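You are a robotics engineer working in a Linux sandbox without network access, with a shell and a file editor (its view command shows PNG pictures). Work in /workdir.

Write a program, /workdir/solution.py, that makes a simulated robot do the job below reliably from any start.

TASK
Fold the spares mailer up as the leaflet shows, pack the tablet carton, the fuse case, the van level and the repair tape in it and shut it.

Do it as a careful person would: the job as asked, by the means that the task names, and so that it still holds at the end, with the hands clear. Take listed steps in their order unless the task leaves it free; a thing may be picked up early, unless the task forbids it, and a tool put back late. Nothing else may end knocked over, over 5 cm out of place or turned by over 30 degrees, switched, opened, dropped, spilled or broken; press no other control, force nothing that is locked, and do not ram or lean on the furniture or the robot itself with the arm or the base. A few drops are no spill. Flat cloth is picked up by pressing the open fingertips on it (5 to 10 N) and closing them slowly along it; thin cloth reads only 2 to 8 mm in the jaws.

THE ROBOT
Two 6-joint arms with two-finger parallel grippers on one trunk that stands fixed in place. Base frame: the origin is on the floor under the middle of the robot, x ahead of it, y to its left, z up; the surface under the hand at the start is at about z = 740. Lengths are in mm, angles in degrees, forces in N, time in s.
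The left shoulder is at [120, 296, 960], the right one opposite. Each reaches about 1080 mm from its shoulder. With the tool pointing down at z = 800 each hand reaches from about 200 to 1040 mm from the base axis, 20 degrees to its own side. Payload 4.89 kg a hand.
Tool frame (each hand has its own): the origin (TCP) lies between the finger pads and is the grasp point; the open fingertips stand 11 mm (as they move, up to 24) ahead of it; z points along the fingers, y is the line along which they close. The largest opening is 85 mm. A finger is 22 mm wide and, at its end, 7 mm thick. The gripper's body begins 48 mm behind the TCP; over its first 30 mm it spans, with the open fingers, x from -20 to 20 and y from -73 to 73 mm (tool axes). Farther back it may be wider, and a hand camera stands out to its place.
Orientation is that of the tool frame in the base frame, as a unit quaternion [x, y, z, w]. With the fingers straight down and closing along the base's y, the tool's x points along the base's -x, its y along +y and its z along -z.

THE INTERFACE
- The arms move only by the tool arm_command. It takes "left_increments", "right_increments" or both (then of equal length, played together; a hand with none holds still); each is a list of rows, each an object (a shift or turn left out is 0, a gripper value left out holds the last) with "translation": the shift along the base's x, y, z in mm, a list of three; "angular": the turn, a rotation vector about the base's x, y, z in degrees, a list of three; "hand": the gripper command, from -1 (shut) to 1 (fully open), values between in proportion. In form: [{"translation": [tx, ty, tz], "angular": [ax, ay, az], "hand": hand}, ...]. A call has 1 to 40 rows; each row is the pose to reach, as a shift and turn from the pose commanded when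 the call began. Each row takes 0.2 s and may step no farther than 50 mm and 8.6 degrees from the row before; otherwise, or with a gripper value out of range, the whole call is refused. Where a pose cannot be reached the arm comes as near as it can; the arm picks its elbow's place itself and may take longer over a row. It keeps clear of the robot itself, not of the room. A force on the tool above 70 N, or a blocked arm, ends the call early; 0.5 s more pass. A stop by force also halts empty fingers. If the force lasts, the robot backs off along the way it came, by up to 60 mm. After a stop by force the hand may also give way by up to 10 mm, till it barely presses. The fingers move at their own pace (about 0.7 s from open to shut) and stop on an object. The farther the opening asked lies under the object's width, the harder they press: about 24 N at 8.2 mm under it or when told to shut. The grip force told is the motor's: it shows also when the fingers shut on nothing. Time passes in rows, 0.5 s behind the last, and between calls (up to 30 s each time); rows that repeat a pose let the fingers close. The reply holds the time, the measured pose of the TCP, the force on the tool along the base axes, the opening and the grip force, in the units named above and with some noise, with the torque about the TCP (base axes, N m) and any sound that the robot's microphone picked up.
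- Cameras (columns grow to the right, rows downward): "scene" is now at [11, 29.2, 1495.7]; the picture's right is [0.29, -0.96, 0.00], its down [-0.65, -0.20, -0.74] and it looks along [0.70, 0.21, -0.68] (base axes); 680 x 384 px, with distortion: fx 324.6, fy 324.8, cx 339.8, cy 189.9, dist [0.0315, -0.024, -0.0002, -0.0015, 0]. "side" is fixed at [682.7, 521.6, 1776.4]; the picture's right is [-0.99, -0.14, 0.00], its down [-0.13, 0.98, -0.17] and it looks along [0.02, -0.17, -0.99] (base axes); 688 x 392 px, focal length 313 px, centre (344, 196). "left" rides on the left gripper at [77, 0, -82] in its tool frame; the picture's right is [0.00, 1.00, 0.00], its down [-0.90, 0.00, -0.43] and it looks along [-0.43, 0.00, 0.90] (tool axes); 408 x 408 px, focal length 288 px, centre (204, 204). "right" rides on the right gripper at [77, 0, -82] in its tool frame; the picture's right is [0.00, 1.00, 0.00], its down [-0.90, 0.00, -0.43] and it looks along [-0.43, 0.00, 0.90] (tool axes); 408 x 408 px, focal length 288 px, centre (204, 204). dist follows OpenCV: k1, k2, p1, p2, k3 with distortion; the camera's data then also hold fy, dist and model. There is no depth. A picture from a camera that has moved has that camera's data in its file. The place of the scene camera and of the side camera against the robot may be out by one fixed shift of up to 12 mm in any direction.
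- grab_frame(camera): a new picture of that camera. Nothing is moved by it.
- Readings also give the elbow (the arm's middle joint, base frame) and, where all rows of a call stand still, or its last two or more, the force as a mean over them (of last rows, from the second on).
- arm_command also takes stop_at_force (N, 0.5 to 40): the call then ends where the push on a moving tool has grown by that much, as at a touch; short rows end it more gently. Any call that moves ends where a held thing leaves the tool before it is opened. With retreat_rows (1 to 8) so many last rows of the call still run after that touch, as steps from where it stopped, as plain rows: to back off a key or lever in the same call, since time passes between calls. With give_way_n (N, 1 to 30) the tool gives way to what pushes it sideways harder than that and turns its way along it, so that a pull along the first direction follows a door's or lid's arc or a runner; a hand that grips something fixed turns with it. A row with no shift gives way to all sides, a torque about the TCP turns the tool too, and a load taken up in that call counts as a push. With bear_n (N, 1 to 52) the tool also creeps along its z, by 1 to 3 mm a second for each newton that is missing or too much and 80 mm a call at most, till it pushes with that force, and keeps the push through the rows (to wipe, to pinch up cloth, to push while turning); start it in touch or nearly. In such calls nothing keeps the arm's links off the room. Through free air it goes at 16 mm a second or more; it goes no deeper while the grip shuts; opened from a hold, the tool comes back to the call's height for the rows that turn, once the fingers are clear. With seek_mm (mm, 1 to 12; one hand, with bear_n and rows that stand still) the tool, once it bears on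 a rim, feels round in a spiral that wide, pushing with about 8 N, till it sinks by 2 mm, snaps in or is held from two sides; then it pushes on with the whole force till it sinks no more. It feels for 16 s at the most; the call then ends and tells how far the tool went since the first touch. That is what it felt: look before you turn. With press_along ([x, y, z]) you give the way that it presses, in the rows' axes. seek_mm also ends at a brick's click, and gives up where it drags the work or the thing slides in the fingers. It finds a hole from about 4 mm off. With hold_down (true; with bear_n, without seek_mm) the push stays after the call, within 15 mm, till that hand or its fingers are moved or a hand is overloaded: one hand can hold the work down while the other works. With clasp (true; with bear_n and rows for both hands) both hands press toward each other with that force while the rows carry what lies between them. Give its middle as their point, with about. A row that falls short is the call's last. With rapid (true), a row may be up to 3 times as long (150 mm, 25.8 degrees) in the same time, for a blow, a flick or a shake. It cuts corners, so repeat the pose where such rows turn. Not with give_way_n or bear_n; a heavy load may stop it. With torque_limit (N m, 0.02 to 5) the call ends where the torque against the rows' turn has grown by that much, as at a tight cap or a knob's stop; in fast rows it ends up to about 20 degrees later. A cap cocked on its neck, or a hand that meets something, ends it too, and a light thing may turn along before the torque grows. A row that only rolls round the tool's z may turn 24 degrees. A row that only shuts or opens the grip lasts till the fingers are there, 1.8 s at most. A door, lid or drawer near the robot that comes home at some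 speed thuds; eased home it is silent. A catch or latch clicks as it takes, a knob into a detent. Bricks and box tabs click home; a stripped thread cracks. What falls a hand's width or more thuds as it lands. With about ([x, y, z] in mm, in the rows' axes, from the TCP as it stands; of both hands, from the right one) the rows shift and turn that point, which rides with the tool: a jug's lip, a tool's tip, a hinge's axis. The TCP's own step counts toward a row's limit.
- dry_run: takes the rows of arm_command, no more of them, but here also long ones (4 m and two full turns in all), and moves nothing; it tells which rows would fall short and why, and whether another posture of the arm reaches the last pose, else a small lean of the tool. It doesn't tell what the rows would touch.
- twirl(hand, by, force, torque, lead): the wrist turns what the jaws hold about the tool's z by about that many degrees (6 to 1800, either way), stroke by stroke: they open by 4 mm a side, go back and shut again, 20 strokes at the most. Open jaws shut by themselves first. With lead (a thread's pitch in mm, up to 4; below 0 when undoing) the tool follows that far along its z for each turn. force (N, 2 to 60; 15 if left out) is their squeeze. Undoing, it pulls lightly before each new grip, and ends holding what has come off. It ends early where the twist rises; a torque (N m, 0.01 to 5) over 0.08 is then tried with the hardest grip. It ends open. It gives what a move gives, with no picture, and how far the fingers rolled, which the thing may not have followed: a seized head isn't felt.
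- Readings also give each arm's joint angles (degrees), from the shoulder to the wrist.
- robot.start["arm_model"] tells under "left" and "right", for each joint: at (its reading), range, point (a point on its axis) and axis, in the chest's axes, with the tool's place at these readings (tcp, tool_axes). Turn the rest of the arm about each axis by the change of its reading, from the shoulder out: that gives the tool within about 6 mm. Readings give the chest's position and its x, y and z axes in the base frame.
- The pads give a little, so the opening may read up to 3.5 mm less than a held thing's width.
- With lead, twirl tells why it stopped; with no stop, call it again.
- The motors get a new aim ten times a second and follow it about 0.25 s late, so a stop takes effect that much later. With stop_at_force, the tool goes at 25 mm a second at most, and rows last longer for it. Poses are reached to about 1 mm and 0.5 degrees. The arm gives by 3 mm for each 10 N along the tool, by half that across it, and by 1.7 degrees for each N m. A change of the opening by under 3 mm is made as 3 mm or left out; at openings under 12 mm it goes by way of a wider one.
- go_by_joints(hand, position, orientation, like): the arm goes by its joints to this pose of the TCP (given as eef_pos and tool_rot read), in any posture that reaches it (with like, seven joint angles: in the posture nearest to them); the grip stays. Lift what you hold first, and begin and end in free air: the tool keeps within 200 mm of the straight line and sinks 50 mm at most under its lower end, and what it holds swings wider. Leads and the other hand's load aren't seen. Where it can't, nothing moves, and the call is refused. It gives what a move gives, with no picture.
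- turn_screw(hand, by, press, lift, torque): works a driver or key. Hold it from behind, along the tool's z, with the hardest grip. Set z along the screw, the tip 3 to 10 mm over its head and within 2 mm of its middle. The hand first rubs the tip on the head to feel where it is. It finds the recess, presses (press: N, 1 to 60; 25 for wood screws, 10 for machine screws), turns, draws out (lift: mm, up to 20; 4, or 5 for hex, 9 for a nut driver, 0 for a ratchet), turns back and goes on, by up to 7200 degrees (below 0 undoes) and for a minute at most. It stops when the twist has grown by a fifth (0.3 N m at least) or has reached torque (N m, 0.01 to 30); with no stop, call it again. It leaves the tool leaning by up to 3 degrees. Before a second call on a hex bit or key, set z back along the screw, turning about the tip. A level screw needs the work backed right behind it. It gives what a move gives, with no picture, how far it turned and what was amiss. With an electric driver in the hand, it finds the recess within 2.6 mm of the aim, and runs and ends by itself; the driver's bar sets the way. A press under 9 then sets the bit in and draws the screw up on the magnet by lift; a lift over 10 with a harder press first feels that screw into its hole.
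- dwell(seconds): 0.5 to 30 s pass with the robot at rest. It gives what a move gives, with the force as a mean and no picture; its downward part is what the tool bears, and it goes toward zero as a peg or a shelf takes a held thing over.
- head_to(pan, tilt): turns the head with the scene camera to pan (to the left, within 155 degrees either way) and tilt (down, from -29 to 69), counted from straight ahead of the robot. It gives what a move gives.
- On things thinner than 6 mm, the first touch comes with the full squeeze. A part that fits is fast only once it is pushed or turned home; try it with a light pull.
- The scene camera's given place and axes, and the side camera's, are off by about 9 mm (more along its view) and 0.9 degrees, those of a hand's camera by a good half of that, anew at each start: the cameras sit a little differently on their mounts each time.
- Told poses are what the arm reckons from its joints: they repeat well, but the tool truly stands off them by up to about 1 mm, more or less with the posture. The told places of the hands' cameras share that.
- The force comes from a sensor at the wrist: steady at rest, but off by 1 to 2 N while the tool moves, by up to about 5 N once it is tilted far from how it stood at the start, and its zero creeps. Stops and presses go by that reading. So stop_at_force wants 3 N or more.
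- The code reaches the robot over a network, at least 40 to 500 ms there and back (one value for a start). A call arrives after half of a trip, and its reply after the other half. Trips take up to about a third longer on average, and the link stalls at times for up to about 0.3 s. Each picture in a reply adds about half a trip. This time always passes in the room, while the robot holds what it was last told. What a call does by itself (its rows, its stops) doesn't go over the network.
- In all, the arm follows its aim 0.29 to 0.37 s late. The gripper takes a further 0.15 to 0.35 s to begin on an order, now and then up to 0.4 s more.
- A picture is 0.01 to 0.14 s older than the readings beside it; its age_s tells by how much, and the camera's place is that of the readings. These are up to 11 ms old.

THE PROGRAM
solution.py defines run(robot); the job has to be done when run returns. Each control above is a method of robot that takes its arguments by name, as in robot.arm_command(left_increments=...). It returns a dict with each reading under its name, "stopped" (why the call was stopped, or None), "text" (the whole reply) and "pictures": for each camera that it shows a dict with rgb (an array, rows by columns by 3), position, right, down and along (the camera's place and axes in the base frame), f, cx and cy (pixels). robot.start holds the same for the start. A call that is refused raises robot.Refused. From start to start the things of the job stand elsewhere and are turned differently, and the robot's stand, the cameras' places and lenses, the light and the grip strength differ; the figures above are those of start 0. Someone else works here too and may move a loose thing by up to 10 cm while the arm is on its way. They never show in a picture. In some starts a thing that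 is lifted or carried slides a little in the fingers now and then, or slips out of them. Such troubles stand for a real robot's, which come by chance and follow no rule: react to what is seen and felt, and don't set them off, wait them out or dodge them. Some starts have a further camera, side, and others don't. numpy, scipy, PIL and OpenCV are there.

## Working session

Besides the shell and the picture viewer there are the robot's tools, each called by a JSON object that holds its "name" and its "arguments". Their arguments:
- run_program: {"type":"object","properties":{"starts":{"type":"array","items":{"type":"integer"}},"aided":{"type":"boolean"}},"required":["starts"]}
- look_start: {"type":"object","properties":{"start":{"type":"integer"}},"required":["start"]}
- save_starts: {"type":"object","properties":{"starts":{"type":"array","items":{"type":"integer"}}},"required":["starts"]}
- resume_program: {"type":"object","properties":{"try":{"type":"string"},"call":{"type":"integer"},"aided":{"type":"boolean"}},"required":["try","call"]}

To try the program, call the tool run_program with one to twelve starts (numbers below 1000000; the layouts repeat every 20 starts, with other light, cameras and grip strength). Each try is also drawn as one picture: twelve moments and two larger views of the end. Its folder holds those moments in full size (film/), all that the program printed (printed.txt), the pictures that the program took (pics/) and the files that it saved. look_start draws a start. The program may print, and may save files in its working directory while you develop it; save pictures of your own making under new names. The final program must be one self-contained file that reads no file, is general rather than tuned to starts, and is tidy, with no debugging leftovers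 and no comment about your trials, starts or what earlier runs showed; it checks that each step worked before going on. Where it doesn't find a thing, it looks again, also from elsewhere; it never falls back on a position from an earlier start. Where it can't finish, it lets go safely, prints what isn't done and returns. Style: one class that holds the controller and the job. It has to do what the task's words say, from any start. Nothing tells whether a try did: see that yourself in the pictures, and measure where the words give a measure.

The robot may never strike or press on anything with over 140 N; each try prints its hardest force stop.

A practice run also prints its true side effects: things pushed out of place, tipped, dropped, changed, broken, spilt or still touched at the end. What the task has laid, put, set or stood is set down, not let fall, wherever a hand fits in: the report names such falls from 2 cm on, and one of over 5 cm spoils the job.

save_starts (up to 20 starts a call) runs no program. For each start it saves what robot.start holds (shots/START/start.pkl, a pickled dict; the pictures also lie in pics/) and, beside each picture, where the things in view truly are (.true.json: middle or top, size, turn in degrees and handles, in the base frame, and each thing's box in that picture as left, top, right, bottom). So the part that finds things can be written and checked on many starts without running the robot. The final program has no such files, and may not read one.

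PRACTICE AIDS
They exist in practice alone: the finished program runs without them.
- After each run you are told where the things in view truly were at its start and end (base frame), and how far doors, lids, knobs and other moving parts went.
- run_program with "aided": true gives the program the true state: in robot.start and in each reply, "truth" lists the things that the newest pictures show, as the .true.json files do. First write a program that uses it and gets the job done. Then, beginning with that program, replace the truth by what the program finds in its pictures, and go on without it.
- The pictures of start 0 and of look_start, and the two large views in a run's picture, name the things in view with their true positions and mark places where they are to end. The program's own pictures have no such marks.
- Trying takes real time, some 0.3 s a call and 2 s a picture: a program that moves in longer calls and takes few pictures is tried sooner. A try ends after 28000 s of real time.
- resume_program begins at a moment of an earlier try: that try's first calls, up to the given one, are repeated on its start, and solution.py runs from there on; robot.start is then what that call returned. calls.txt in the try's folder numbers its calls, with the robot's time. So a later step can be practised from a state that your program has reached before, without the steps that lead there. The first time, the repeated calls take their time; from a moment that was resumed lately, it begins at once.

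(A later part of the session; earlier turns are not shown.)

```bash
cd /workdir; cat src/c_see.py
```

```text
    # ------------------------------------------------------------------ seeing the table

    def picture(self, camera):
        shot = self.robot.grab_frame(camera=camera)["pictures"][camera]
        return {**shot, "position": np.array(shot["position"], float)}

    def look(self, hand):
        """A picture from a hand in free air, once it has come to rest."""
        self.go(hand, self.aim[hand])
        self.aim[hand] = Pose(*self.measured(hand), self.aim[hand].gap)
        return remounted(self.picture(hand), self.mount_errors[hand])

    def watch(self, hand, point, height):
        """A picture of a point of the table, from higher up if the leaflet or the mailer's lid is in the way."""
        self.park(HAND[-SIDE[hand]])
        poses = [vantage(hand, point, height + rise) for rise in (0, 50, 100)]
        self.travel(hand, max(poses, key=lambda pose: min(20, self.elbow_room(hand, pose), self.card_room(pose)) // 10))
        return self.look(hand)

    def views(self):
        """Pictures of the whole table: from the head, turned several ways, and then from the hands."""
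        for pan, tilt in ((8, 47), (28, 42), (-12, 45)):
            for hand in SIDE:
                self.park(hand)
            self.take_readings(self.robot.head_to(pan=pan, tilt=tilt))
            yield self.picture("scene")
        for side, hand in HAND.items():
            for ahead, aside in ((0, 200), (250, 250), (300, 0)):
                yield self.watch(hand, self.workplace + vec(ahead, -side * aside, 0), 330)

    def find_table(self, shot):
        """Finds the table's outline and what stands on it."""
        centre = vec(680, 0, TABLE)
        points, colours, seen = plan_view(shot, centre, 850, 4.0)
        colours = cv2.GaussianBlur(colours, (0, 0), 1) + 4
        middle = seen & (np.linalg.norm(points - centre, axis=2) < 200)
        warmth = np.log(colours[..., 0] / colours[..., 2])
        wood = (seen & (points[..., 0] > 100) & (warmth > 0.62 * np.median(warmth[middle]))
                & (colours[..., 0] > 0.3 * np.median(colours[middle, 0])))
        labels, _ = ndimage.label(ndimage.binary_opening(wood, iterations=2))
        if not labels[middle].any():
            raise RuntimeError("no table is to be seen")
        top = ndimage.binary_fill_holes(labels == np.bincount(labels[middle & (labels > 0)]).argmax())
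        hull = cv2.fillPoly(np.zeros(top.shape, "u1"), [cv2.convexHull(np.argwhere(top)[:, ::-1].astype("i4"))], 1)
        rim = (top & ~ndimage.binary_erosion(top) & ndimage.binary_erosion(seen, iterations=3)
               & ~ndimage.binary_erosion(hull, iterations=25))

        def sides(angle):
            found = []
            for outward in (heading(angle + 90), heading(angle + 180), heading(angle - 90)):
                offsets = (points[rim] - centre) @ outward
                votes = ndimage.gaussian_filter1d(np.histogram(offsets, 500, (0, 1000))[0].astype(float), 2)
                found.append((votes.max() ** 2, 2 * votes.argmax() + 1))
            return np.array(found).T

        angle = max(np.arange(-30, 90, 0.5), key=lambda a: sides(a)[0].sum())
        front, end, back = sides(angle)[1]
        self.edge, self.inward, self.depth = heading(angle), heading(angle - 90), front + back
        self.corner = centre - self.inward * front - self.edge * end
        labels, _ = ndimage.label(ndimage.binary_opening((self.inside_table(points) > 25) & seen & ~top, iterations=2))
        standing = points[(labels > 0) & (np.bincount(labels.ravel())[labels] > 900)][::3]
        # The leaflet leans back over the table behind its foot.
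        taken = np.vstack([standing + self.inward * behind for behind in (0, 50, 100, 150, 200)] + [centre * 10])
        self.fixtures = cKDTree(taken[:, :2])

    def refine_edge(self, shot):
        """Puts the table's front edge right by a picture from a hand, which is truer than the head's."""
        points, colours, seen = plan_view(shot, self.origin, 330, 2.0)
        wood, inside = brownish(colours, seen), (points - self.corner) @ self.inward

        def share(middle):
            strip = seen & (abs(inside - middle) < 4)
            return wood[strip].mean() if strip.sum() > 100 else np.nan

        step, offset = max((np.nan_to_num(share(offset + 4) - share(offset - 4)), offset) for offset in range(-50, 51, 2))
        if step > 0.35:
            self.corner = self.corner + self.inward * offset

    def inside_table(self, points):
        """How far points lie inside the table's outline."""
        local = (np.atleast_2d(points)[..., :2] - self.corner[:2]) @ np.array([self.edge[:2], self.inward[:2]]).T
        return np.minimum(local.min(-1), self.depth - local[..., 1])

    def calibrate(self, hand):
        """Finds how a hand's camera sits on its mount, from four views of the table."""
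        centre, shots = self.workplace + vec(60, 0, 0), []
        for swing, back, height in ((-45, 70, 230), (0, -60, 190), (45, 70, 230), (0, 0, 270)):
            azimuth = homeward(hand, centre) + swing
            self.go(hand, overlook(centre + heading(azimuth) * back, height, azimuth))
            shots.append(self.look(hand))
        self.mount_errors[hand] = self.mount_error(shots, centre)
        self.park(hand)

    def mount_error(self, shots, centre):
        """The error of a camera's mount that makes its pictures of the table's grain agree."""
        views = []
        for shot in shots:
            points, colours, seen = plan_view(shot, centre, 330, 1.0)
            usable = brownish(colours, seen) & (self.inside_table(points) > 10) & (self.gaps(points).min(0) > 40)
            grey = np.log(colours.sum(2) + 12)
            detail = cv2.GaussianBlur(grey, (0, 0), 1.2) - cv2.GaussianBlur(grey, (0, 0), 7)
            views.append((np.clip(128 + 900 * detail, 0, 255).astype("u1"), ndimage.binary_erosion(usable, iterations=14)))
        pairs = []
        for (a, (first, here)), (b, (second, there)) in combinations(enumerate(views), 2):
            marks = cv2.goodFeaturesToTrack(first, 150, 0.02, 9, mask=(here & there).astype("u1"), blockSize=9)
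            if marks is None:
                continue
            moved = cv2.calcOpticalFlowPyrLK(first, second, marks, None, winSize=(21, 21), maxLevel=2)[0]
            back = cv2.calcOpticalFlowPyrLK(second, first, moved, None, winSize=(21, 21), maxLevel=2)[0]
            good = np.linalg.norm(back - marks, axis=2)[:, 0] < 0.3
            spots = [points[0, 0] + np.pad(cells[good, 0, ::-1], ((0, 0), (0, 1))) for cells in (marks, moved)]
            pairs.append([(shots[i], np.column_stack(project(shots[i], at)[:2])) for i, at in zip((a, b), spots)])

        def misfits(error):
            spots = [[table_points(remounted(shot, error), pixels) for shot, pixels in pair] for pair in pairs]
            return np.concatenate([(a - b)[:, :2].ravel() for a, b in spots] + [error / (5, 5, 5, 0.6, 0.6, 0.6)])

        error = np.zeros(6)
        for scale in (3.0, 0.5):
            error = optimize.least_squares(misfits, error, loss="cauchy", f_scale=scale).x
        return error

    # ------------------------------------------------------------------ seeing the mailer

    def search_mailer(self, shot, centre, radius, yaws, cell):
        """The likeliest place and heading of the mailer over a wide area, by its level edges."""
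        points, directions, _ = visible_edges(self.angles, (shot["position"] - centre) @ turn(UP, np.mean(yaws)))
        half, layers, places = int(300 / cell), [], []
        for height in (2.0, 60.0):
            chosen = (abs(points[:, 2] - height) < 5) & (abs(directions[:, 2]) < 0.2)
            if chosen.any():
                grid, colours, seen = plan_view(shot, centre, radius + 300, cell, height)
                layers.append((chosen, cv2.GaussianBlur(edge_field(colours, seen), (0, 0), 3.5 / cell)))
        for yaw in yaws:
            rotation, score = turn(UP, yaw), 0
            for chosen, field in layers:
                i, j, _ = np.round(points[chosen] @ rotation.T / cell + half).astype(int).T
                dx, dy, _ = rotation @ directions[chosen].T
                stencil = np.zeros((2 * half + 1, 2 * half + 1, 2), "f4")
                stencil[i, j] = np.column_stack([dx * dx - dy * dy, -2 * dx * dy])
                score = score + cv2.matchTemplate(field, stencil, cv2.TM_CCORR)
            i, j = np.unravel_index(score.argmax(), score.shape)
            places.append((score.max(), vec(*grid[i + half, j + half, :2], TABLE), yaw))
        return max(places, key=lambda place: place[0])[1:]

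    def fit_mailer(self, shot, field, origin, yaw):
        """Improves a guess at the mailer's place.  Returns how well it fits, the place and the heading."""
        edges = visible_edges(self.angles, (shot["position"] - origin) @ turn(UP, yaw))
        change = np.zeros(3)
        for blur, step in ((3.0, 4.0), (1.0, 1.5)):
            soft = cv2.GaussianBlur(field, (0, 0), blur)
            best = optimize.minimize(
                lambda c: -edge_match(shot, soft, edges, origin + vec(c[0], c[1], 0), yaw + c[2] / 2).mean(), change,
                method="Nelder-Mead", options={"initial_simplex": change + step * np.eye(4, 3), "xatol": 0.05})
            change = best.x
        return -best.fun, origin + vec(change[0], change[1], 0), yaw + change[2] / 2

    def best_fit(self, shot, field):
        """As `fit_mailer`, from where the mailer was last or, if that is clearly better, from a search round there."""
        near = self.fit_mailer(shot, field, self.origin, self.yaw)
        far = self.fit_mailer(shot, field, *self.search_mailer(shot, self.origin, 130, self.yaw + np.arange(-30, 31, 2), 2.5))
        return far if far[0] > 1.15 * near[0] else near

    def track(self, shot, shapes=({},)):
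        """Measures the mailer's place, and which of some shapes it has, in a picture.  Tells whether it was found."""
        field, fits = picture_edges(shot), []
        for self.angles in [{**self.angles, **shape} for shape in shapes]:
            fits.append((*self.best_fit(shot, field), self.angles))
        fit, origin, yaw, self.angles = max(fits, key=lambda found: found[0])
        if fit > 0.1:
            self.origin, self.yaw, self.view = origin, wrap(yaw), shot
        return fit > 0.1

    def find_blank(self):
        """Measures the blank's place with the left hand; looks all over the table if it is not where it was."""
        def found():
            return any(self.track(self.watch("left", self.world(0, 20, 0), height)) for height in (250, 340))

        if self.origin is not None and found():
            return
        for shot in self.views():
            middle = self.corner + self.edge * 550 + self.inward * 280
            self.origin, self.yaw = self.search_mailer(shot, middle, 380, np.arange(-180, 180, 2.5), 3.0)
            if found():
                return
        raise RuntimeError("the blank is not to be seen")

    def locate(self, side, first=None, shapes=({},)):
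        """Measures the mailer's place with the hand of this side, from a second point of view if need be."""
        for pose in (first or self.lookout(side), self.top_view(side), self.lookout(side)):
            self.travel(HAND[side], pose)
            if self.track(self.look(HAND[side]), shapes):
                return
        raise RuntimeError("the mailer is not to be seen")

    def crease_angle(self, name, least, most):
        """The angle of a panel's crease that agrees best with the picture in which the mailer was last found."""
        field = cv2.GaussianBlur(picture_edges(self.view, outlines=True), (0, 0), 1.3)

        def fit(angle):
            edges = visible_edges({**self.angles, name: angle}, self.local(self.view["position"]))
            # Edges that fall together in the picture count only once.
            pixels = np.column_stack(project(self.view, self.origin + edges[0] @ turn(UP, self.yaw).T)[:2])
            weights = 1 / cKDTree(pixels).query_ball_point(pixels, 4, return_length=True)
            return edge_match(self.view, field, edges, self.origin, self.yaw) @ weights / np.sqrt(weights.sum())

        return float(max(range(least, most + 1, 2), key=fit))

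    # ------------------------------------------------------------------ seeing the things

    def spot_item(self, shot, name, centre, radius, cell, floor=0.0):
        """The place and heading of a thing that is `floor` over the table and near `centre`, or None."""
        length, width, height = ITEMS[name]
        points, colours, seen = plan_view(shot, centre, radius + 60, cell, floor + height / 2)
        seen &= self.inside_table(points) > -30
        body, key = item_colours(name, colours, seen)
        labels, _ = ndimage.label(ndimage.binary_closing(ndimage.binary_opening(body), iterations=int(np.ceil(2 / cell))))
        eye, found = shot["position"] - UP * (TABLE + floor), []
        for label in np.flatnonzero(np.bincount(labels.ravel())[1:] * cell ** 2 > 0.2 * length * width) + 1:
            blob = labels == label
            plain = (blob & key).sum() * cell ** 2 < 0.04 * length * width
            if (plain and name not in self.dropped) or (ndimage.binary_dilation(blob) & ~seen).any():
                continue
            outline = cv2.convexHull((points[blob] - eye)[:, :2].astype("f4"))[:, 0]
            foot, top = (outline * float((eye[2] - z) / (eye[2] - height / 2)) for z in (0, height))
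            area, core = cv2.intersectConvexConvex(foot, top)
            if area < 0.2 * length * width:
                continue
            angle = cv2.minAreaRect(core)[2]
            for yaw in (angle, angle + 90):
                # The far edges are those of the top; the near ones take in a side, too, if it is lit.
                frame = turn(UP, yaw)[:2, :2]
                low, high = (top @ frame).min(0), (top @ frame).max(0)
                excess = high - low - (length, width) + 1
                flank = np.clip(excess, 0, np.maximum(0, np.maximum(low, -high)) * height / (eye[2] - height))
                misfit = abs(excess - flank).max()
                if misfit < 5 + 5 * cell:
                    middle = eye[:2] + frame @ (low + high + np.sign(low) * flank) / 2
                    found.append(((plain, misfit), vec(*middle, TABLE), yaw))
        return min(found, key=lambda place: place[0])[1:] if found else None

    def sight(self, name, shot):
        """Measures a thing's place in a picture from a hand.  Tells whether it was found."""
        place = self.spot_item(shot, name, self.items[name][0], 130, 0.8)
        self.items[name] = place or self.items[name]
        return bool(place)

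    def search_items(self, names):
        """Looks all over the table for these things."""
        missing = list(names)
        for shot in self.views():
            for name in missing[:]:
                place = self.spot_item(shot, name, self.workplace + vec(220, 120, 0), 600, 2.0)
                if place:
                    self.items[name] = place
                    missing.remove(name)
            if not missing:
                return
        raise RuntimeError(f"the {missing[0]} is not to be seen")

    def look_at_item(self, name, hand):
        """Measures a thing's place with a hand; looks all over the table if it is not where it was."""
        for _ in range(3):
            if any(self.sight(name, self.watch(hand, self.items[name][0], height)) for height in (150, 280)):
                return
            self.search_items([name])
            hand = self.nearer_hand(name)
        raise RuntimeError(f"the {name} is not to be made out")

    def nearer_hand(self, name):
        return min(SIDE, key=lambda hand: np.linalg.norm(self.items[name][0][:2] - ARM_AXIS[hand]))

    def place_in_mailer(self, name):
        """Where a thing shows inside the mailer's walls, in the picture in which that was last found, or None."""
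        length, width, height = ITEMS[name]
        points, colours, seen = plan_view(self.view, self.origin, 150, 1.0, STOWAGE[name][2] + height)
        points = self.local(points)[..., :2]
        body, key = (shown & (abs(points) < (90, 55)).all(2) for shown in item_colours(name, colours, seen))
        core = ndimage.binary_opening(body if name in self.dropped else key, iterations=2)
        if core.sum() < 0.15 * length * width:
            return None
        return points[ndimage.binary_propagation(core, mask=ndimage.binary_closing(body, iterations=2))].mean(0)

    def gaps(self, points, but=None):
        """For each thing that lies about, how far the points are from it."""
        gaps = [np.full(points.shape[:-1], np.inf)]
        for name, (centre, yaw) in self.items.items():
            if name != but:
                beyond = abs((points - centre) @ turn(UP, yaw))[..., :2] - vec(*ITEMS[name][:2]) / 2
                gaps.append(np.linalg.norm(np.maximum(beyond, 0), axis=-1) + np.minimum(beyond.max(-1), 0))
        return np.array(gaps)

    def clearance(self, points, but=None):
        """The least distance from points to the leaflet and to the things that lie about."""
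        points = np.atleast_2d(points)
        return min(self.gaps(points, but).min(), self.fixtures.query(points[:, :2], distance_upper_bound=120)[0].min())

    def elbow_room(self, hand, pose):
        """How far an arm stays from a wall behind the table, and from the leaflet, which is 265 high and leans back."""
        points = skeleton(hand, pose)
        heights = np.minimum(points[:, 2] - TABLE, 265)
        across = self.fixtures.query(points[:, :2] - np.outer(heights / 2, self.inward[:2]), distance_upper_bound=120)[0]
        wall = self.depth - (points - self.corner) @ self.inward
        return np.minimum(wall, np.hypot(across, points[:, 2] - TABLE - heights)).min() - ARM_RADIUS

    def card_room(self, pose):
        """How far a hand that comes down to a pose stays from the tray, the lid and its wings, once these stand."""
        if not self.angles["back"]:
            return np.inf
        outline = [(0, way * (pose.gap / 2 + 7), 10) for way in (-1, 1)]
        outline += [(x, y, z) for x, y in ((0, -80), (0, -40), (0, 40), (0, 80), (-40, 0), (50, 0)) for z in (-45, -100, -150)]
        points = self.local(pose.p + np.array([*outline, (95, 0, -90), (95, 0, -150)]) @ pose.R.T)
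        return min(np.linalg.norm(np.maximum(0, abs(points - (0, y, 0)) - half), axis=1).min()
                   for y, half in ((0, (100, 58, 60)), (LID_PLANE, (135, 2, 165)), (LID_PLANE, (87, 2, 225))))

    def choose_workplace(self):
        """A place that both hands reach, with table under the mailer and room from the leaflet."""
        facing = turn(UP, WORK_YAW)
        borne = np.array([(x, y, 0) for x, y in ((98, -57), (-98, -57), (140, -15), (-140, -15))]) @ facing.T
        covered = np.vstack([BLANK[::4], [(x, y, 0) for x in (250, 320) for y in (-40, 40)]]) @ facing.T

        def cost(place):
            room = self.fixtures.query((place + covered)[:, :2], distance_upper_bound=50)[0].min()
            return (np.linalg.norm((place - vec(520, 0, TABLE)) * (1.5, 1, 1))
                    + 5 * max(0, 40 - self.inside_table(place + borne).min())
                    + 3 * max(0, 620 - self.depth + (place - self.corner) @ self.inward)
                    + 5 * max(0, 50 - room))

        return min((vec(x, y, TABLE) for x in range(440, 601, 10) for y in range(-100, 121, 10)), key=cost)

    def survey(self):
        self.find_table(next(self.views()))
        self.workplace = self.choose_workplace()
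        self.search_items(ITEMS)
        rough = dict(self.items)
        for hand in SIDE:
            self.calibrate(hand)
        for name in reversed(ITEMS):
            self.look_at_item(name, self.nearer_hand(name))
        # The head has misplaced the leaflet by as much as the things, which the hands have now measured.
        correction = np.median([self.items[name][0] - rough[name][0] for name in ITEMS], axis=0)
        self.fixtures = cKDTree(self.fixtures.data + correction[:2])
        self.find_blank()
        self.refine_edge(self.view)
        self.workplace = self.choose_workplace()
```

```bash
cd /workdir; cat src/e_fold.py src/f_shut.py
```

```text
    # ------------------------------------------------------------------ bringing the blank into reach

    def rub(self, hand, touch, stroke, force, doubt=6):
        """Presses the fingertips on something, which may be `doubt` higher than thought, and moves them.

        `stroke` gives their last pose from their first.
        """
        self.travel(hand, shifted(touch, UP * (doubt + 54)))
        self.go(hand, shifted(touch, UP * (doubt + 19)), shifted(touch, UP * doubt, pace=SLOW))
        if not self.go(hand, shifted(touch, -UP * 8, pace=3.0), stop_at_force=4):
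            raise RuntimeError("the fingertips met nothing")
        start = self.aim[hand]
        self.go(hand, *[start] * 3, *[stroke(start)] * 2, bear_n=force, press_along=[0, 0, -1])
        self.go(hand, shifted(self.aim[hand], UP * 20, pace=SLOW))

    def twist(self, angle):
        """Turns the blank on the table, with a fingertip on each end of a back ear's crease."""
        options = []
        for side in HAND:
            pivot = self.world(side * 95, 86, CARD)
            home = homeward("left", pivot)
            azimuth = home + wrap(self.yaw + angle / 2 - home, 180) - angle / 2
            touch = Pose(pivot + UP * finger_length(52), axes(-UP, heading(azimuth)), 52.0)
            way = [(pivot + turn(UP, part) @ (self.origin - pivot), self.yaw + part) for part in np.linspace(0, angle, 6)[1:]]
            merit = (min(30, self.clearance(swept(way))) + 3 * min(0, self.inside_table([way[-1][0], pivot]).min() - 60)
                     + 10 * min(0, spare_reach("left", touch) - 10) - 0.02 * np.linalg.norm(way[-1][0] - self.workplace))
            options.append((merit, touch, way))
        _, touch, way = max(options, key=lambda option: option[0])
        if not self.clear_way(way):
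            self.rub("left", touch, lambda pose: swung(pose, pose.p, UP, angle / 0.9, pace=8.0), 24)
            self.origin, self.yaw = way[-1]

    def slide(self, shift):
        """Slides the blank on the table, by 80 mm at the most.  It follows about half of a fingertip's stroke."""
        shift = unit(shift) * min(np.linalg.norm(shift), 80 if shift @ self.inward < 10 else 40)
        way = [(self.origin + shift * part, self.yaw) for part in np.linspace(0, 1, 6)[1:]]
        if not self.clear_way(way):
            spot = self.world(0, -56.5, CARD) + self.inward * (100 if shift @ self.inward < 10 else 50)
            self.rub("left", fingertip_on("left", spot, 30), lambda pose: shifted(pose, shift / 0.54, pace=6.0), 6)
            self.origin, self.yaw = way[-1]

    def line_up(self):
        """Turns and slides the blank until its front wall stands out over the table's edge and its way is clear."""
        def room(shift):
            return min(spare_reach("left", shifted(pose, shift)) for pose in self.front_approach(FRONT_PITCH, OPEN, FRONT_SHOVE))

        square = bearing(self.edge) - 180
        least, most = np.clip(-175 - square, -27, 10), np.clip(-100 - square, 20, 40)
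        for _ in range(14):
            skew = wrap(self.yaw - square)
            overhang = (self.corner - self.world(*FRONT_GRIP)) @ self.inward
            if not least <= skew <= most:
                self.twist(np.clip(np.clip(skew, least + 10, most - 15) - skew, -45, 45))
            elif not 0 < overhang < 30 or room(np.zeros(3)) < 6:
                shifts = [self.inward * (overhang - 12) + self.edge * aside for aside in range(-300, 301, 5)]
                self.slide(min(shifts, key=lambda shift: np.linalg.norm(shift) + 20 * max(0, 18 - room(shift))))
            elif not self.clear_way(self.route()):
                return
            self.find_blank()
        raise RuntimeError("the blank would not come to the table's edge")

    def front_pose(self, angle, gap=SHUT, pace=FAST):
        """The pose of the left hand on the front wall, which it takes from its free edge."""
        radial = vec(0, -cosd(angle), sind(angle))
        return self.tip(FRONT_GRIP + radial * 24, -radial, (1, 0, 0), gap, pace)

    def front_approach(self, angle, gap, shove):
        """The way to the front wall, low enough for a finger to pass under its edge, and up again as the jaws shut."""
        low = shifted(self.front_pose(angle, gap, 15.0), self.along(0, shove, -4))
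        return [drawn_back(low, 45, pace=FAST), low, *[low._replace(gap=60.0)] * 3, shifted(low, UP * 10, gap=30.0, pace=5.0)]

    def turn_front_wall(self, first, last, step, lift=0.0):
        angles = np.linspace(first, last, int(np.ceil(abs(last - first) / step)) + 1)
        path = [self.front_pose(first, pace=SLOW), *map(self.front_pose, angles[1:])]
        self.go("left", *[shifted(pose, UP * lift) for pose in path])
        self.angles["front"] = last
        self.check_pinch("left", "front wall")

    def route(self):
        """Places for the blank, held by its front wall, on the clearest of a few ways to the place of work."""
        start, end = self.world(*FRONT_GRIP), self.workplace + turn(UP, WORK_YAW) @ FRONT_GRIP
        swing, t = wrap(WORK_YAW - self.yaw), np.linspace(0, 1, 13)[1:]
        ways = [[(start + (end - start) * a - self.inward * bow * np.sin(np.pi * a) - turn(UP, angle) @ FRONT_GRIP, angle)
                 for a, angle in zip(t ** (1 / lag), self.yaw + swing * t ** lag)]
                for bow in (0, 25) for lag in (1, 1.4, 0.7, 2, 0.5)]
        return max(ways, key=lambda way: min(40, self.clearance(swept(way))))

    def fetch_blank(self):
        """The left hand folds the front wall up, draws the blank by it to the place of work and creases it."""
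        self.find_blank()
        if self.angles["front"]:
            self.angles["front"] = self.crease_angle("front", 0, 100)
        angle, gap, shove = max(60.0, self.angles["front"]), 70.0, 0.0
        if self.angles["front"] < 34:
            self.line_up()
            angle, gap, shove = FRONT_PITCH, OPEN, np.interp(self.angles["front"], (0, FRONT_PITCH), (FRONT_SHOVE, 0))
        approach = self.front_approach(angle, gap, shove)
        self.travel("left", approach[0])
        self.go("left", *approach)
        self.origin = self.world(0, shove, 0)
        self.pinch("left", "front wall")
        self.turn_front_wall(angle, 90.0, 4, lift=6.0)
        path = [shifted(self.aim["left"], UP * 6, pace=SLOW)]
        for self.origin, self.yaw in self.route():
            path.append(shifted(self.front_pose(90, pace=35.0), UP * 12))
        self.go("left", *path, path[-1])
        self.check_pinch("left", "front wall")
        # Held far past square for a while, the wall will stay standing.
        self.turn_front_wall(90.0, 141.0, 6)
        self.wait(16)
        self.turn_front_wall(141.0, 90.0, 3)

    # ------------------------------------------------------------------ folding the tray

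    def fold_ear(self, side, end):
        """Sweeps a front (`end` -1) or back (+1) ear well past square, so that it stays in."""
        def at(angle):
            reach = np.interp(angle, (40, 100, 150), (35, 31, 35))
            x = 95 + reach * cosd(angle) + 6.5 * sind(angle)
            y = 56.5 - reach * sind(angle) + 12.5 * cosd(angle)
            skew = np.interp(angle, (50, 140), (0, 32)) * (end > 0)
            return self.tip((side * x, end * y, 15), (-side * cosd(skew), sind(skew), -1), (0, -1, 0), pace=BRISK)

        hand, ear = HAND[side], f"{HAND[side]} {'back' if end > 0 else 'front'} ear"
        self.locate(side)
        for _ in range(3):
            if self.angles[ear]:
                self.angles[ear] = max(1.0, self.crease_angle(ear, 0, 110))
                if self.angles[ear] > 60:
                    return
            start = self.leaning(side, (side * 130, end * 84, 15), 45, pace=BRISK)
            sweep = [at(angle) for angle in np.linspace(0, 162, 19)]
            self.go(hand, self.leaning(side, (side * 175, 0, 110), 40), self.leaning(side, (side * 170, end * 50, 60), 45),
                    shifted(start, self.along(side * 38, 0, 14), pace=FAST), start, *sweep)
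            self.wait(4)
            self.go(hand, *sweep[-3:6:-2], self.leaning(side, (side * 165, end * 20, 60), 45), self.lookout(side)._replace(gap=SHUT))
            self.angles[ear] = 84.0
            self.locate(side)
        raise RuntimeError(f"the {ear} will not stay in")

    def pinch_front_wall(self, side, gap, lean, height):
        if not self.pinches(HAND[side]):
            self.locate(side)
            grip = self.leaning(side, (side * 20, -57.5, height), lean, gap, SLOW, x=(side, 0, 0))
            self.go(HAND[side], *[drawn_back(grip, back, pace=FAST) for back in (110, 55, 55)], grip)
            self.pinch(HAND[side], "front wall")
            self.angles["front"] = 90.0

    def back_pose(self, angle, gap=SHUT, back=0.0, pace=BRISK):
        """The pose of the left hand on the end of the back wall, which it takes across the ear."""
        radial = vec(0, cosd(angle), sind(angle))
        z = vec(sind(70), 0, 0) - radial * cosd(70)
        return self.tip(vec(-76, 56.5, 1.5) + 26 * radial - z * back, z, radial, gap, pace)

    def tipped(self, pose, side, angle, foot=220.0):
        """Where a pose gets to when the mailer is tipped so that this side rises."""
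        return swung(pose, self.world(-side * foot, 0, 0), self.along(0, -side, 0), angle)

    def raise_back_wall(self):
        """The right hand tips the blank by its front wall; the left takes the back wall up and keeps hold of it."""
        def lifted(pose, tip, sag):
            return self.tipped(swung(pose, self.world(0, -56.5, 1.5), self.along(-1, 0, 0), sag), -1, tip)

        if not self.pinches("right"):
            self.pinch_front_wall(1, 56.0, 25, 22)
            self.locate(-1)
        level, first = self.aim["right"]._replace(pace=SLOW), self.angles["back"]
        beside = lifted(self.back_pose(first, 44.0, back=95, pace=FAST), 15, 4)
        tips = np.linspace(13.5, 0, 10)
        try:
            self.move({"right": [self.tipped(level, -1, 15)],
                       "left": [self.leaning(-1, (-200, 20, 200), 45, x=(0, 1, 1)), shifted(beside, UP * 40), beside]})
            self.check_pinch("right", "front wall")
            self.go("left", lifted(self.back_pose(first, 44.0), 15, 4))
            self.pinch("left", "back wall")
            self.angles["back"] = 90.0
            self.go("left", *[lifted(self.back_pose(angle), 15, 4 - angle / 22.5) for angle in np.linspace(first + 4, 90, 22)])
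            self.check_pinch("right", "front wall")
            self.move({"right": [self.tipped(level._replace(pace=FAST), -1, tip) for tip in tips],
                       "left": [lifted(self.back_pose(90), tip, 0) for tip in tips]})
        except RuntimeError:
            if self.pinches("right"):
                self.back_off("left")
                self.go("right", level)
            elif self.pinches("left"):
                self.back_off("right")
                self.go("left", shifted(self.aim["left"], -UP * 50, pace=SLOW), stop_at_force=5)
            raise
        self.check_pinch("left", "back wall")
        self.let_go(1)
        self.angles["front"] = 86.0

    def retake_back_wall(self):
        """The left hand takes hold again of a back wall that has sprung part of the way down."""
        angle = self.angles["back"]
        beside = self.back_pose(angle, 60.0, back=95, pace=FAST)
        self.go("left", self.leaning(-1, (-230, 0, 160), 45, x=(0, 0, 1)), beside, beside, self.back_pose(angle, 60.0))
        self.pinch("left", "back wall")
        self.go("left", *map(self.back_pose, np.linspace(angle, 90, 10)))
        self.angles["back"] = 90.0

    def side_wall_path(self, side):
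        """Raises a side flap from below and rolls its inner wall over, between the fingers."""
        path = []
        for angle in np.linspace(22, 90, 10):
            clear = np.interp(angle, (20, 45, 90), (21, 15, 9.5))
            x, z = vec(98.2, 1.5) + 102 * vec(cosd(angle), sind(angle)) + clear * vec(sind(angle), -cosd(angle))
            path.append(self.leaning(side, (side * x, 0, z), np.interp(angle, (50, 90), (45, 30)), pace=BRISK))
        for bend in np.linspace(12, 150, 13):
            lean = np.interp(bend, (0, 50, 110, 150), (30, 18, 13, 3))
            finger = (vec(97.2, 59.6) + 6.8 * vec(-sind(bend / 2), cosd(bend / 2))
                      + np.interp(bend, (110, 150), (37, 46)) * vec(-sind(bend), cosd(bend))
                      + np.interp(bend, (0, 40), (10, 4)) * vec(cosd(bend), sind(bend)))
            behind = np.interp(bend, (0, 30, 90, 130, 150), (100, 114, 112, 104, 102))
            gap = np.clip((behind - finger[0]) / cosd(lean) - 3, 0, OPEN)
            x, z = (finger + (gap / 2 + 3) * vec(cosd(lean), -sind(lean))
                    - (finger_length(SHUT) - finger_length(gap)) * vec(sind(lean), cosd(lean)))
            path.append(self.leaning(side, (side * x, 0, z), lean, gap, SLOW))
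        return path

    def wall_pose(self, side, gap, height):
        """The pose of a hand astride a side wall, its outer finger just outside."""
        return self.leaning(side, (side * (100.5 - max(gap, 10) / 2), 0, height), 0, gap, SLOW)

    def set_side_wall(self, side, *angles):
        parts = ("outer wall", "wall top", "inner wall", "front ear", "back ear")
        self.angles.update({f"{HAND[side]} {part}": angle for part, angle in zip(parts, (*angles, 90.0, 90.0))})

    def latch_side_wall(self, side):
        """Squeezes a side wall's layers together and pushes its tabs into their slots.  Tells whether both clicked."""
        def steps(*stages):
            self.go(hand, *[self.wall_pose(side, gap, height) for gap, height, rows in stages for _ in range(rows)])

        hand = HAND[side]
        steps((26, 22, 2))
        for lift in (0, 1.5, 3):
            steps((26, 12, 3), (19, 13.5 + lift, 3), (13, 14.5 + lift, 3), (SHUT, 15 + lift, 3))
            if self.opening(hand) < 10.8:
                break
        if 7.5 < self.opening(hand) < 10.8:
            # The inner layer only goes down if the pads can slide on the outer one, so the grip is eased to 18 N.
            eased = self.opening(hand) * (1 - 18 / max(18, self.readings[hand + "_grasp_force"]))
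            steps((eased, 15, 4), (eased, 9, 1), (eased, 3, 1), (eased, -3, 4), (eased, 8, 2), (SHUT, 8, 4))
            if self.clicks < 2:
                # The tabs have only caught in their slots: the fingertips press them home by the wall's top.
                steps((20, 14, 3), (20, 72, 1), (SHUT, 72, 4), (SHUT, 62, 1), (SHUT, 57, 1), (SHUT, 52, 3), (SHUT, 80, 1))
        return self.clicks >= 2

    def roll_side_wall(self, side):
        """The other hand, which grips a wall, tips the mailer so that this one gets under the flap and rolls it up."""
        hand, other = HAND[side], HAND[-side]
        self.check_pinch(other, "mailer")
        level = self.aim[other]._replace(pace=SLOW)
        tipped = self.tipped(level, side, 6.5) if side > 0 else self.tipped(level, side, 8.3, foot=99.0)
        beside = self.leaning(side, (side * 245, 0, 11), 45, pace=SLOW)
        try:
            self.move({other: [tipped], hand: [shifted(beside, UP * rise, pace=FAST) for rise in (110, 25)] + [beside] * 2})
            self.check_pinch(other, "mailer")
            self.go(hand, *[self.leaning(side, (side * x, 0, z), 45, pace=SLOW) for x, z in ((205, 11), (202, 18))])
        finally:
            if self.pinches(other):
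                self.go(other, shifted(level, -UP * 1.5))
        self.go(hand, *self.side_wall_path(side))

    def retake_side_wall(self, side):
        """Gets astride a side wall that has sprung half open, and rolls it up again."""
        self.locate(side)
        path = self.side_wall_path(side)[-6:]
        rise = [swung(path[0], self.world(side * 98.2, 0, 1.5), self.along(0, side, 0), angle) for angle in (40, 30, 20, 10)]
        self.go(HAND[side], *[drawn_back(rise[0], 70, pace=FAST)] * 3, rise[0]._replace(pace=BRISK), *rise, *path)

    def fold_side_wall(self, side):
        """Folds a side wall over its ears and latches it, while the other hand holds the mailer."""
        if self.angles[HAND[side] + " outer wall"]:
            self.retake_side_wall(side)
        else:
            self.fold_ear(side, 1)
            self.clicks = 0
            self.roll_side_wall(side)
            # So it will stand if it is let go before it has latched.
            self.set_side_wall(side, 51.0, 54.0, 60.0)
        for tries_left in (2, 1, 0):
            if self.latch_side_wall(side):
                break
            if not tries_left:
                raise RuntimeError(f"the {HAND[side]} wall did not latch")
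            self.let_go(side)
            self.retake_side_wall(side)
        self.set_side_wall(side, 90.0, 81.0, 99.0)

    def fold_front(self):
        self.fetch_blank()
        self.fold_ear(1, -1)
        self.park("right")
        self.let_go(-1)
        self.angles["front"] = 86.0

    def fold_left_ear(self):
        self.pinch_front_wall(1, 56.0, 25, 22)
        self.fold_ear(-1, -1)

    def fold_right_side(self):
        if self.angles["back"]:
            self.locate(-1, shapes=[{"back": angle} for angle in (0, 20, 40, 56, 80)])
            self.angles["back"] = self.crease_angle("back", max(0, self.angles["back"] - 16), self.angles["back"] + 16)
        if self.angles["back"] >= 40:
            self.retake_back_wall()
        else:
            self.raise_back_wall()
        self.fold_side_wall(1)
        self.let_go(-1)

    def fold_left_side(self):
        if not self.pinches("right"):
            self.locate(1)
            self.go("right", self.wall_pose(1, 30.0, 90)._replace(pace=FAST), self.wall_pose(1, 30.0, 20), self.wall_pose(1, SHUT, 20))
            self.pinch("right", "right wall")
        self.fold_side_wall(-1)
        self.let_go(1)
        self.let_go(-1)
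        self.angles["front"] = 90.0

    def fold(self):
        self.insist(self.fold_front)
        self.bring_nearer()
        for step in (self.fold_left_ear, self.fold_right_side, self.fold_left_side):
            self.insist(step)

    # ------------------------------------------------------------------ shutting

    def fold_tuck_flap(self):
        """The left hand holds the lid by its edge while the right one sweeps the tuck flap past square."""
        def on_lid(back, pace=FAST):
            return drawn_back(self.tip((-77, LID_PLANE, 106), (cosd(25), 0, -sind(25)), UP, 60.0, pace), back)

        def on_flap(angle, pace=SLOW):
            y, z = 40 * vec(-sind(angle), cosd(angle)) + 1.5 * vec(cosd(angle), sind(angle))
            y += np.interp(angle, (0, 50, 75, 105), (12, 7, 7, -7))
            return self.tip((-35, LID_PLANE + y, 169.2 + z), -UP, (1, 0, 0), pace=pace)

        self.locate(-1)
        self.go("left", self.leaning(-1, (-200, 0, 210), 45, 60.0), on_lid(100), on_lid(100), on_lid(0, BRISK))
        self.pinch("left", "lid")
        self.locate(1)
        for deepest in (108, 116, 124):
            start = on_flap(-20, BRISK)
            self.go("right", self.leaning(1, (60, -20, 270), 0, x=(1, -1, 0)), *[shifted(start, UP * 55, pace=FAST)] * 3,
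                    start, *map(on_flap, np.linspace(-20, deepest, 15)))
            self.wait(4)
            self.go("right", on_flap(85), on_flap(60), shifted(on_flap(60), UP * 70, pace=BRISK), self.leaning(1, (60, -20, 270), 0, x=(1, -1, 0)))
            self.check_pinch("left", "lid")
            self.angles["tuck"] = 56.0
            self.locate(1, self.top_view(1))
            self.angles["tuck"] = self.crease_angle("tuck", 0, 90)
            if self.angles["tuck"] > 44:
                self.let_go(-1)
                return
        raise RuntimeError("the tuck flap will not stay bent")

    def crease_wing(self, side, deepest):
        """Folds a wing of the upright lid forward with one finger, and then squeezes it toward the lid."""
        flat = vec(side, 0, 0)
        z, x = unit(-flat - UP), unit(UP - flat)

        def at(angle, pace):
            clear = 1.5 + max(13.5 * cosd(angle) - 7 * sind(angle), 6.3 * cosd(angle), 0)
            ahead, out = 30 * sind(angle) - clear * cosd(angle), 30 * cosd(angle) + clear * sind(angle)
            gap = max(ahead + np.interp(angle, (110, 145), (17, 1.5)), 14 if angle < 90 else 0)
            return self.open_tips(vec(side * (87 + out), LID_PLANE - ahead + gap / 2, 106) - x * 11, z, x, gap, pace)

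        start = at(-30, BRISK)
        self.go(HAND[side], self.leaning(side, (side * 200, 30, 190), 45, x=x), *[drawn_back(start, 70, pace=FAST)] * 3,
                start, *[at(angle, SLOW) for angle in np.linspace(-30, deepest, 20)])
        self.wait(4)
        back = [at(angle, BRISK) for angle in np.arange(deepest - 18, deepest / 2, -18)]
        self.go(HAND[side], *back, drawn_back(back[-1], 60, pace=BRISK), self.lookout(side))

    def fold_wing(self, side):
        """The other hand holds the front wall while this one creases a wing of the lid till it stays square."""
        wing = HAND[side] + " wing"
        self.pinch_front_wall(-side, 30.0, 5, 31)
        self.go(HAND[-side], shifted(self.aim[HAND[-side]], -UP * 4, pace=SLOW))
        self.locate(side)
        for deepest in (160, 164, 168):
            self.crease_wing(side, deepest)
            self.angles[wing] = 90.0
            self.locate(side, self.top_view(side))
            if self.crease_angle(wing, 0, 120) >= 80:
                self.let_go(-side)
                return
        raise RuntimeError(f"the {wing} will not stay in")

    def lid_pose(self, elevation, lean, gap, pace=SLOW):
        """The right hand with one finger on the lid, near its edge, and the other before the tuck flap."""
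        outward, normal = vec(0, -cosd(elevation), sind(elevation)), vec(0, sind(elevation), cosd(elevation))
        touch = vec(0, 59, 59.8) + 84 * outward + 1.5 * normal
        middle = touch - gap / 2 * vec(0, cosd(lean), sind(lean))
        return self.open_tips(middle, (0, sind(lean), -cosd(lean)), (1, 0, 0), gap, pace)

    def measure_lid(self, view):
        """Measures the lid's angle, beginning with whichever fits best of a few, from upright to shut."""
        shapes = [{"lid": lid, "tuck": tuck} for lid, tuck in ((0, 58), (28, 66), (54, 72), (72, 88), (90, 88))]
        self.locate(1, view, shapes)
        # The rim of the open tray looks much like a shut lid, but the contents show.
        if self.angles["lid"] > 60 and any(self.place_in_mailer(name) is not None for name in ITEMS):
            self.track(self.view, shapes[:3])
        self.angles["lid"] = self.crease_angle("lid", max(0, self.angles["lid"] - 16), min(94, self.angles["lid"] + 16))

    def tuck_flap_in(self, start):
        """Brings the lid down from this elevation with the tuck flap held in, so that it passes behind the front wall."""
        def holding(elevation, gap=32.0):
            return self.lid_pose(elevation, min(62 - elevation, 22 + elevation / 2), gap)

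        wide = shifted(self.lid_pose(start + 2, 60 - start, 66.0, BRISK), self.along(0, 10 * sind(start), 10 * cosd(start) - 3))
        # Bent well past what it needs, the flap afterwards resists too little to push the mailer back.
        self.go("right", *[drawn_back(wide, 70, pace=FAST)] * 3, wide, wide,
                *[holding(start - 3, gap) for gap in (*np.linspace(66, 21, 13), 21, 21, 21)])
        self.go("right", *map(holding, np.arange(start - 4, 33, -2)), holding(min(32, start - 4)))
        if self.go("right", *map(holding, np.arange(min(32, start - 4), 15, -2)), stop_at_force=9):
            raise RuntimeError("the tuck flap has met the front wall")
        self.go("right", *[self.lid_pose(15, lean, gap) for lean, gap in np.linspace((30, 32), (0, 66), 9)])

    def shut_lid(self):
        """Tucks the flap in, presses the lid home and looks whether it stays."""
        self.park("left")
        if self.angles["lid"]:
            self.measure_lid(self.lookout(1))
        else:
            self.locate(1)
        start, self.angles["lid"] = 90 - self.angles["lid"], 90.0
        if 25 < start < 70:
            # Under a lid that is partly down, a push on the flap would slide the mailer back.
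            backstop = self.tip((-10, 68, 35), (1, -1, -1.9), (-1, 0, 0), pace=SLOW)
            self.travel("left", shifted(backstop, self.along(-30, 45, 50), pace=FAST))
            self.go("left", shifted(backstop, self.along(0, 12, 0), pace=BRISK), backstop)
        self.go("right", self.leaning(1, (120, 40, 260), 20, x=(1, 0, 0)))
        if start > 25:
            self.tuck_flap_in(start)
        else:
            self.go("right", *[self.lid_pose(start + 15, 0, 66.0, FAST)] * 2)
        self.go("right", *[self.lid_pose(e, 0, 66.0, 5.0) for e in (14, 8, 3)])
        self.go("right", shifted(self.aim["right"], -UP * 12, pace=3.0), stop_at_force=15)
        self.wait(3)
        self.go("right", shifted(self.aim["right"], UP * 30, pace=SLOW), self.lookout(1))
        self.park("left")
        self.wait(3)
        for view in (self.lookout, self.top_view):
            self.measure_lid(view(1))
            if self.angles["lid"] < 86:
                raise RuntimeError("the lid will not stay shut")

    def shut(self):
        self.insist(self.fold_tuck_flap)
        for side in (-1, 1):
            self.insist(self.fold_wing, side, tries=2)
        self.insist(self.shut_lid)

    # ------------------------------------------------------------------ the job

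    def free_hands(self):
        for hand in SIDE:
            with suppress(RuntimeError):
                self.back_off(hand)

    def insist(self, step, *arguments, tries=4):
        """Runs a step; after a mishap both hands let go and the step begins anew."""
        for _ in range(tries - 1):
            try:
                return step(*arguments)
            except RuntimeError as mishap:
                print(f"Trying again: {mishap}.")
                self.free_hands()
        return step(*arguments)

    def run(self):
        stages = [("finding the things", self.survey), ("folding the mailer", self.fold),
                  ("packing it", self.pack), ("shutting it", self.shut)]
        try:
            while stages:
                stages[0][1]()
                del stages[0]
            print("The mailer is folded, packed and shut.")
        except (RuntimeError, self.robot.Refused) as mishap:
            print(f"Stopped: {mishap}.  Not done: {', '.join(name for name, _ in stages)}.")
        try:
            self.free_hands()
            for hand in SIDE:
                self.park(hand)
        except (RuntimeError, self.robot.Refused) as mishap:
            print(f"The hands could not be drawn back all the way: {mishap}.")


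def run(robot):
    MailerJob(robot).run()
```

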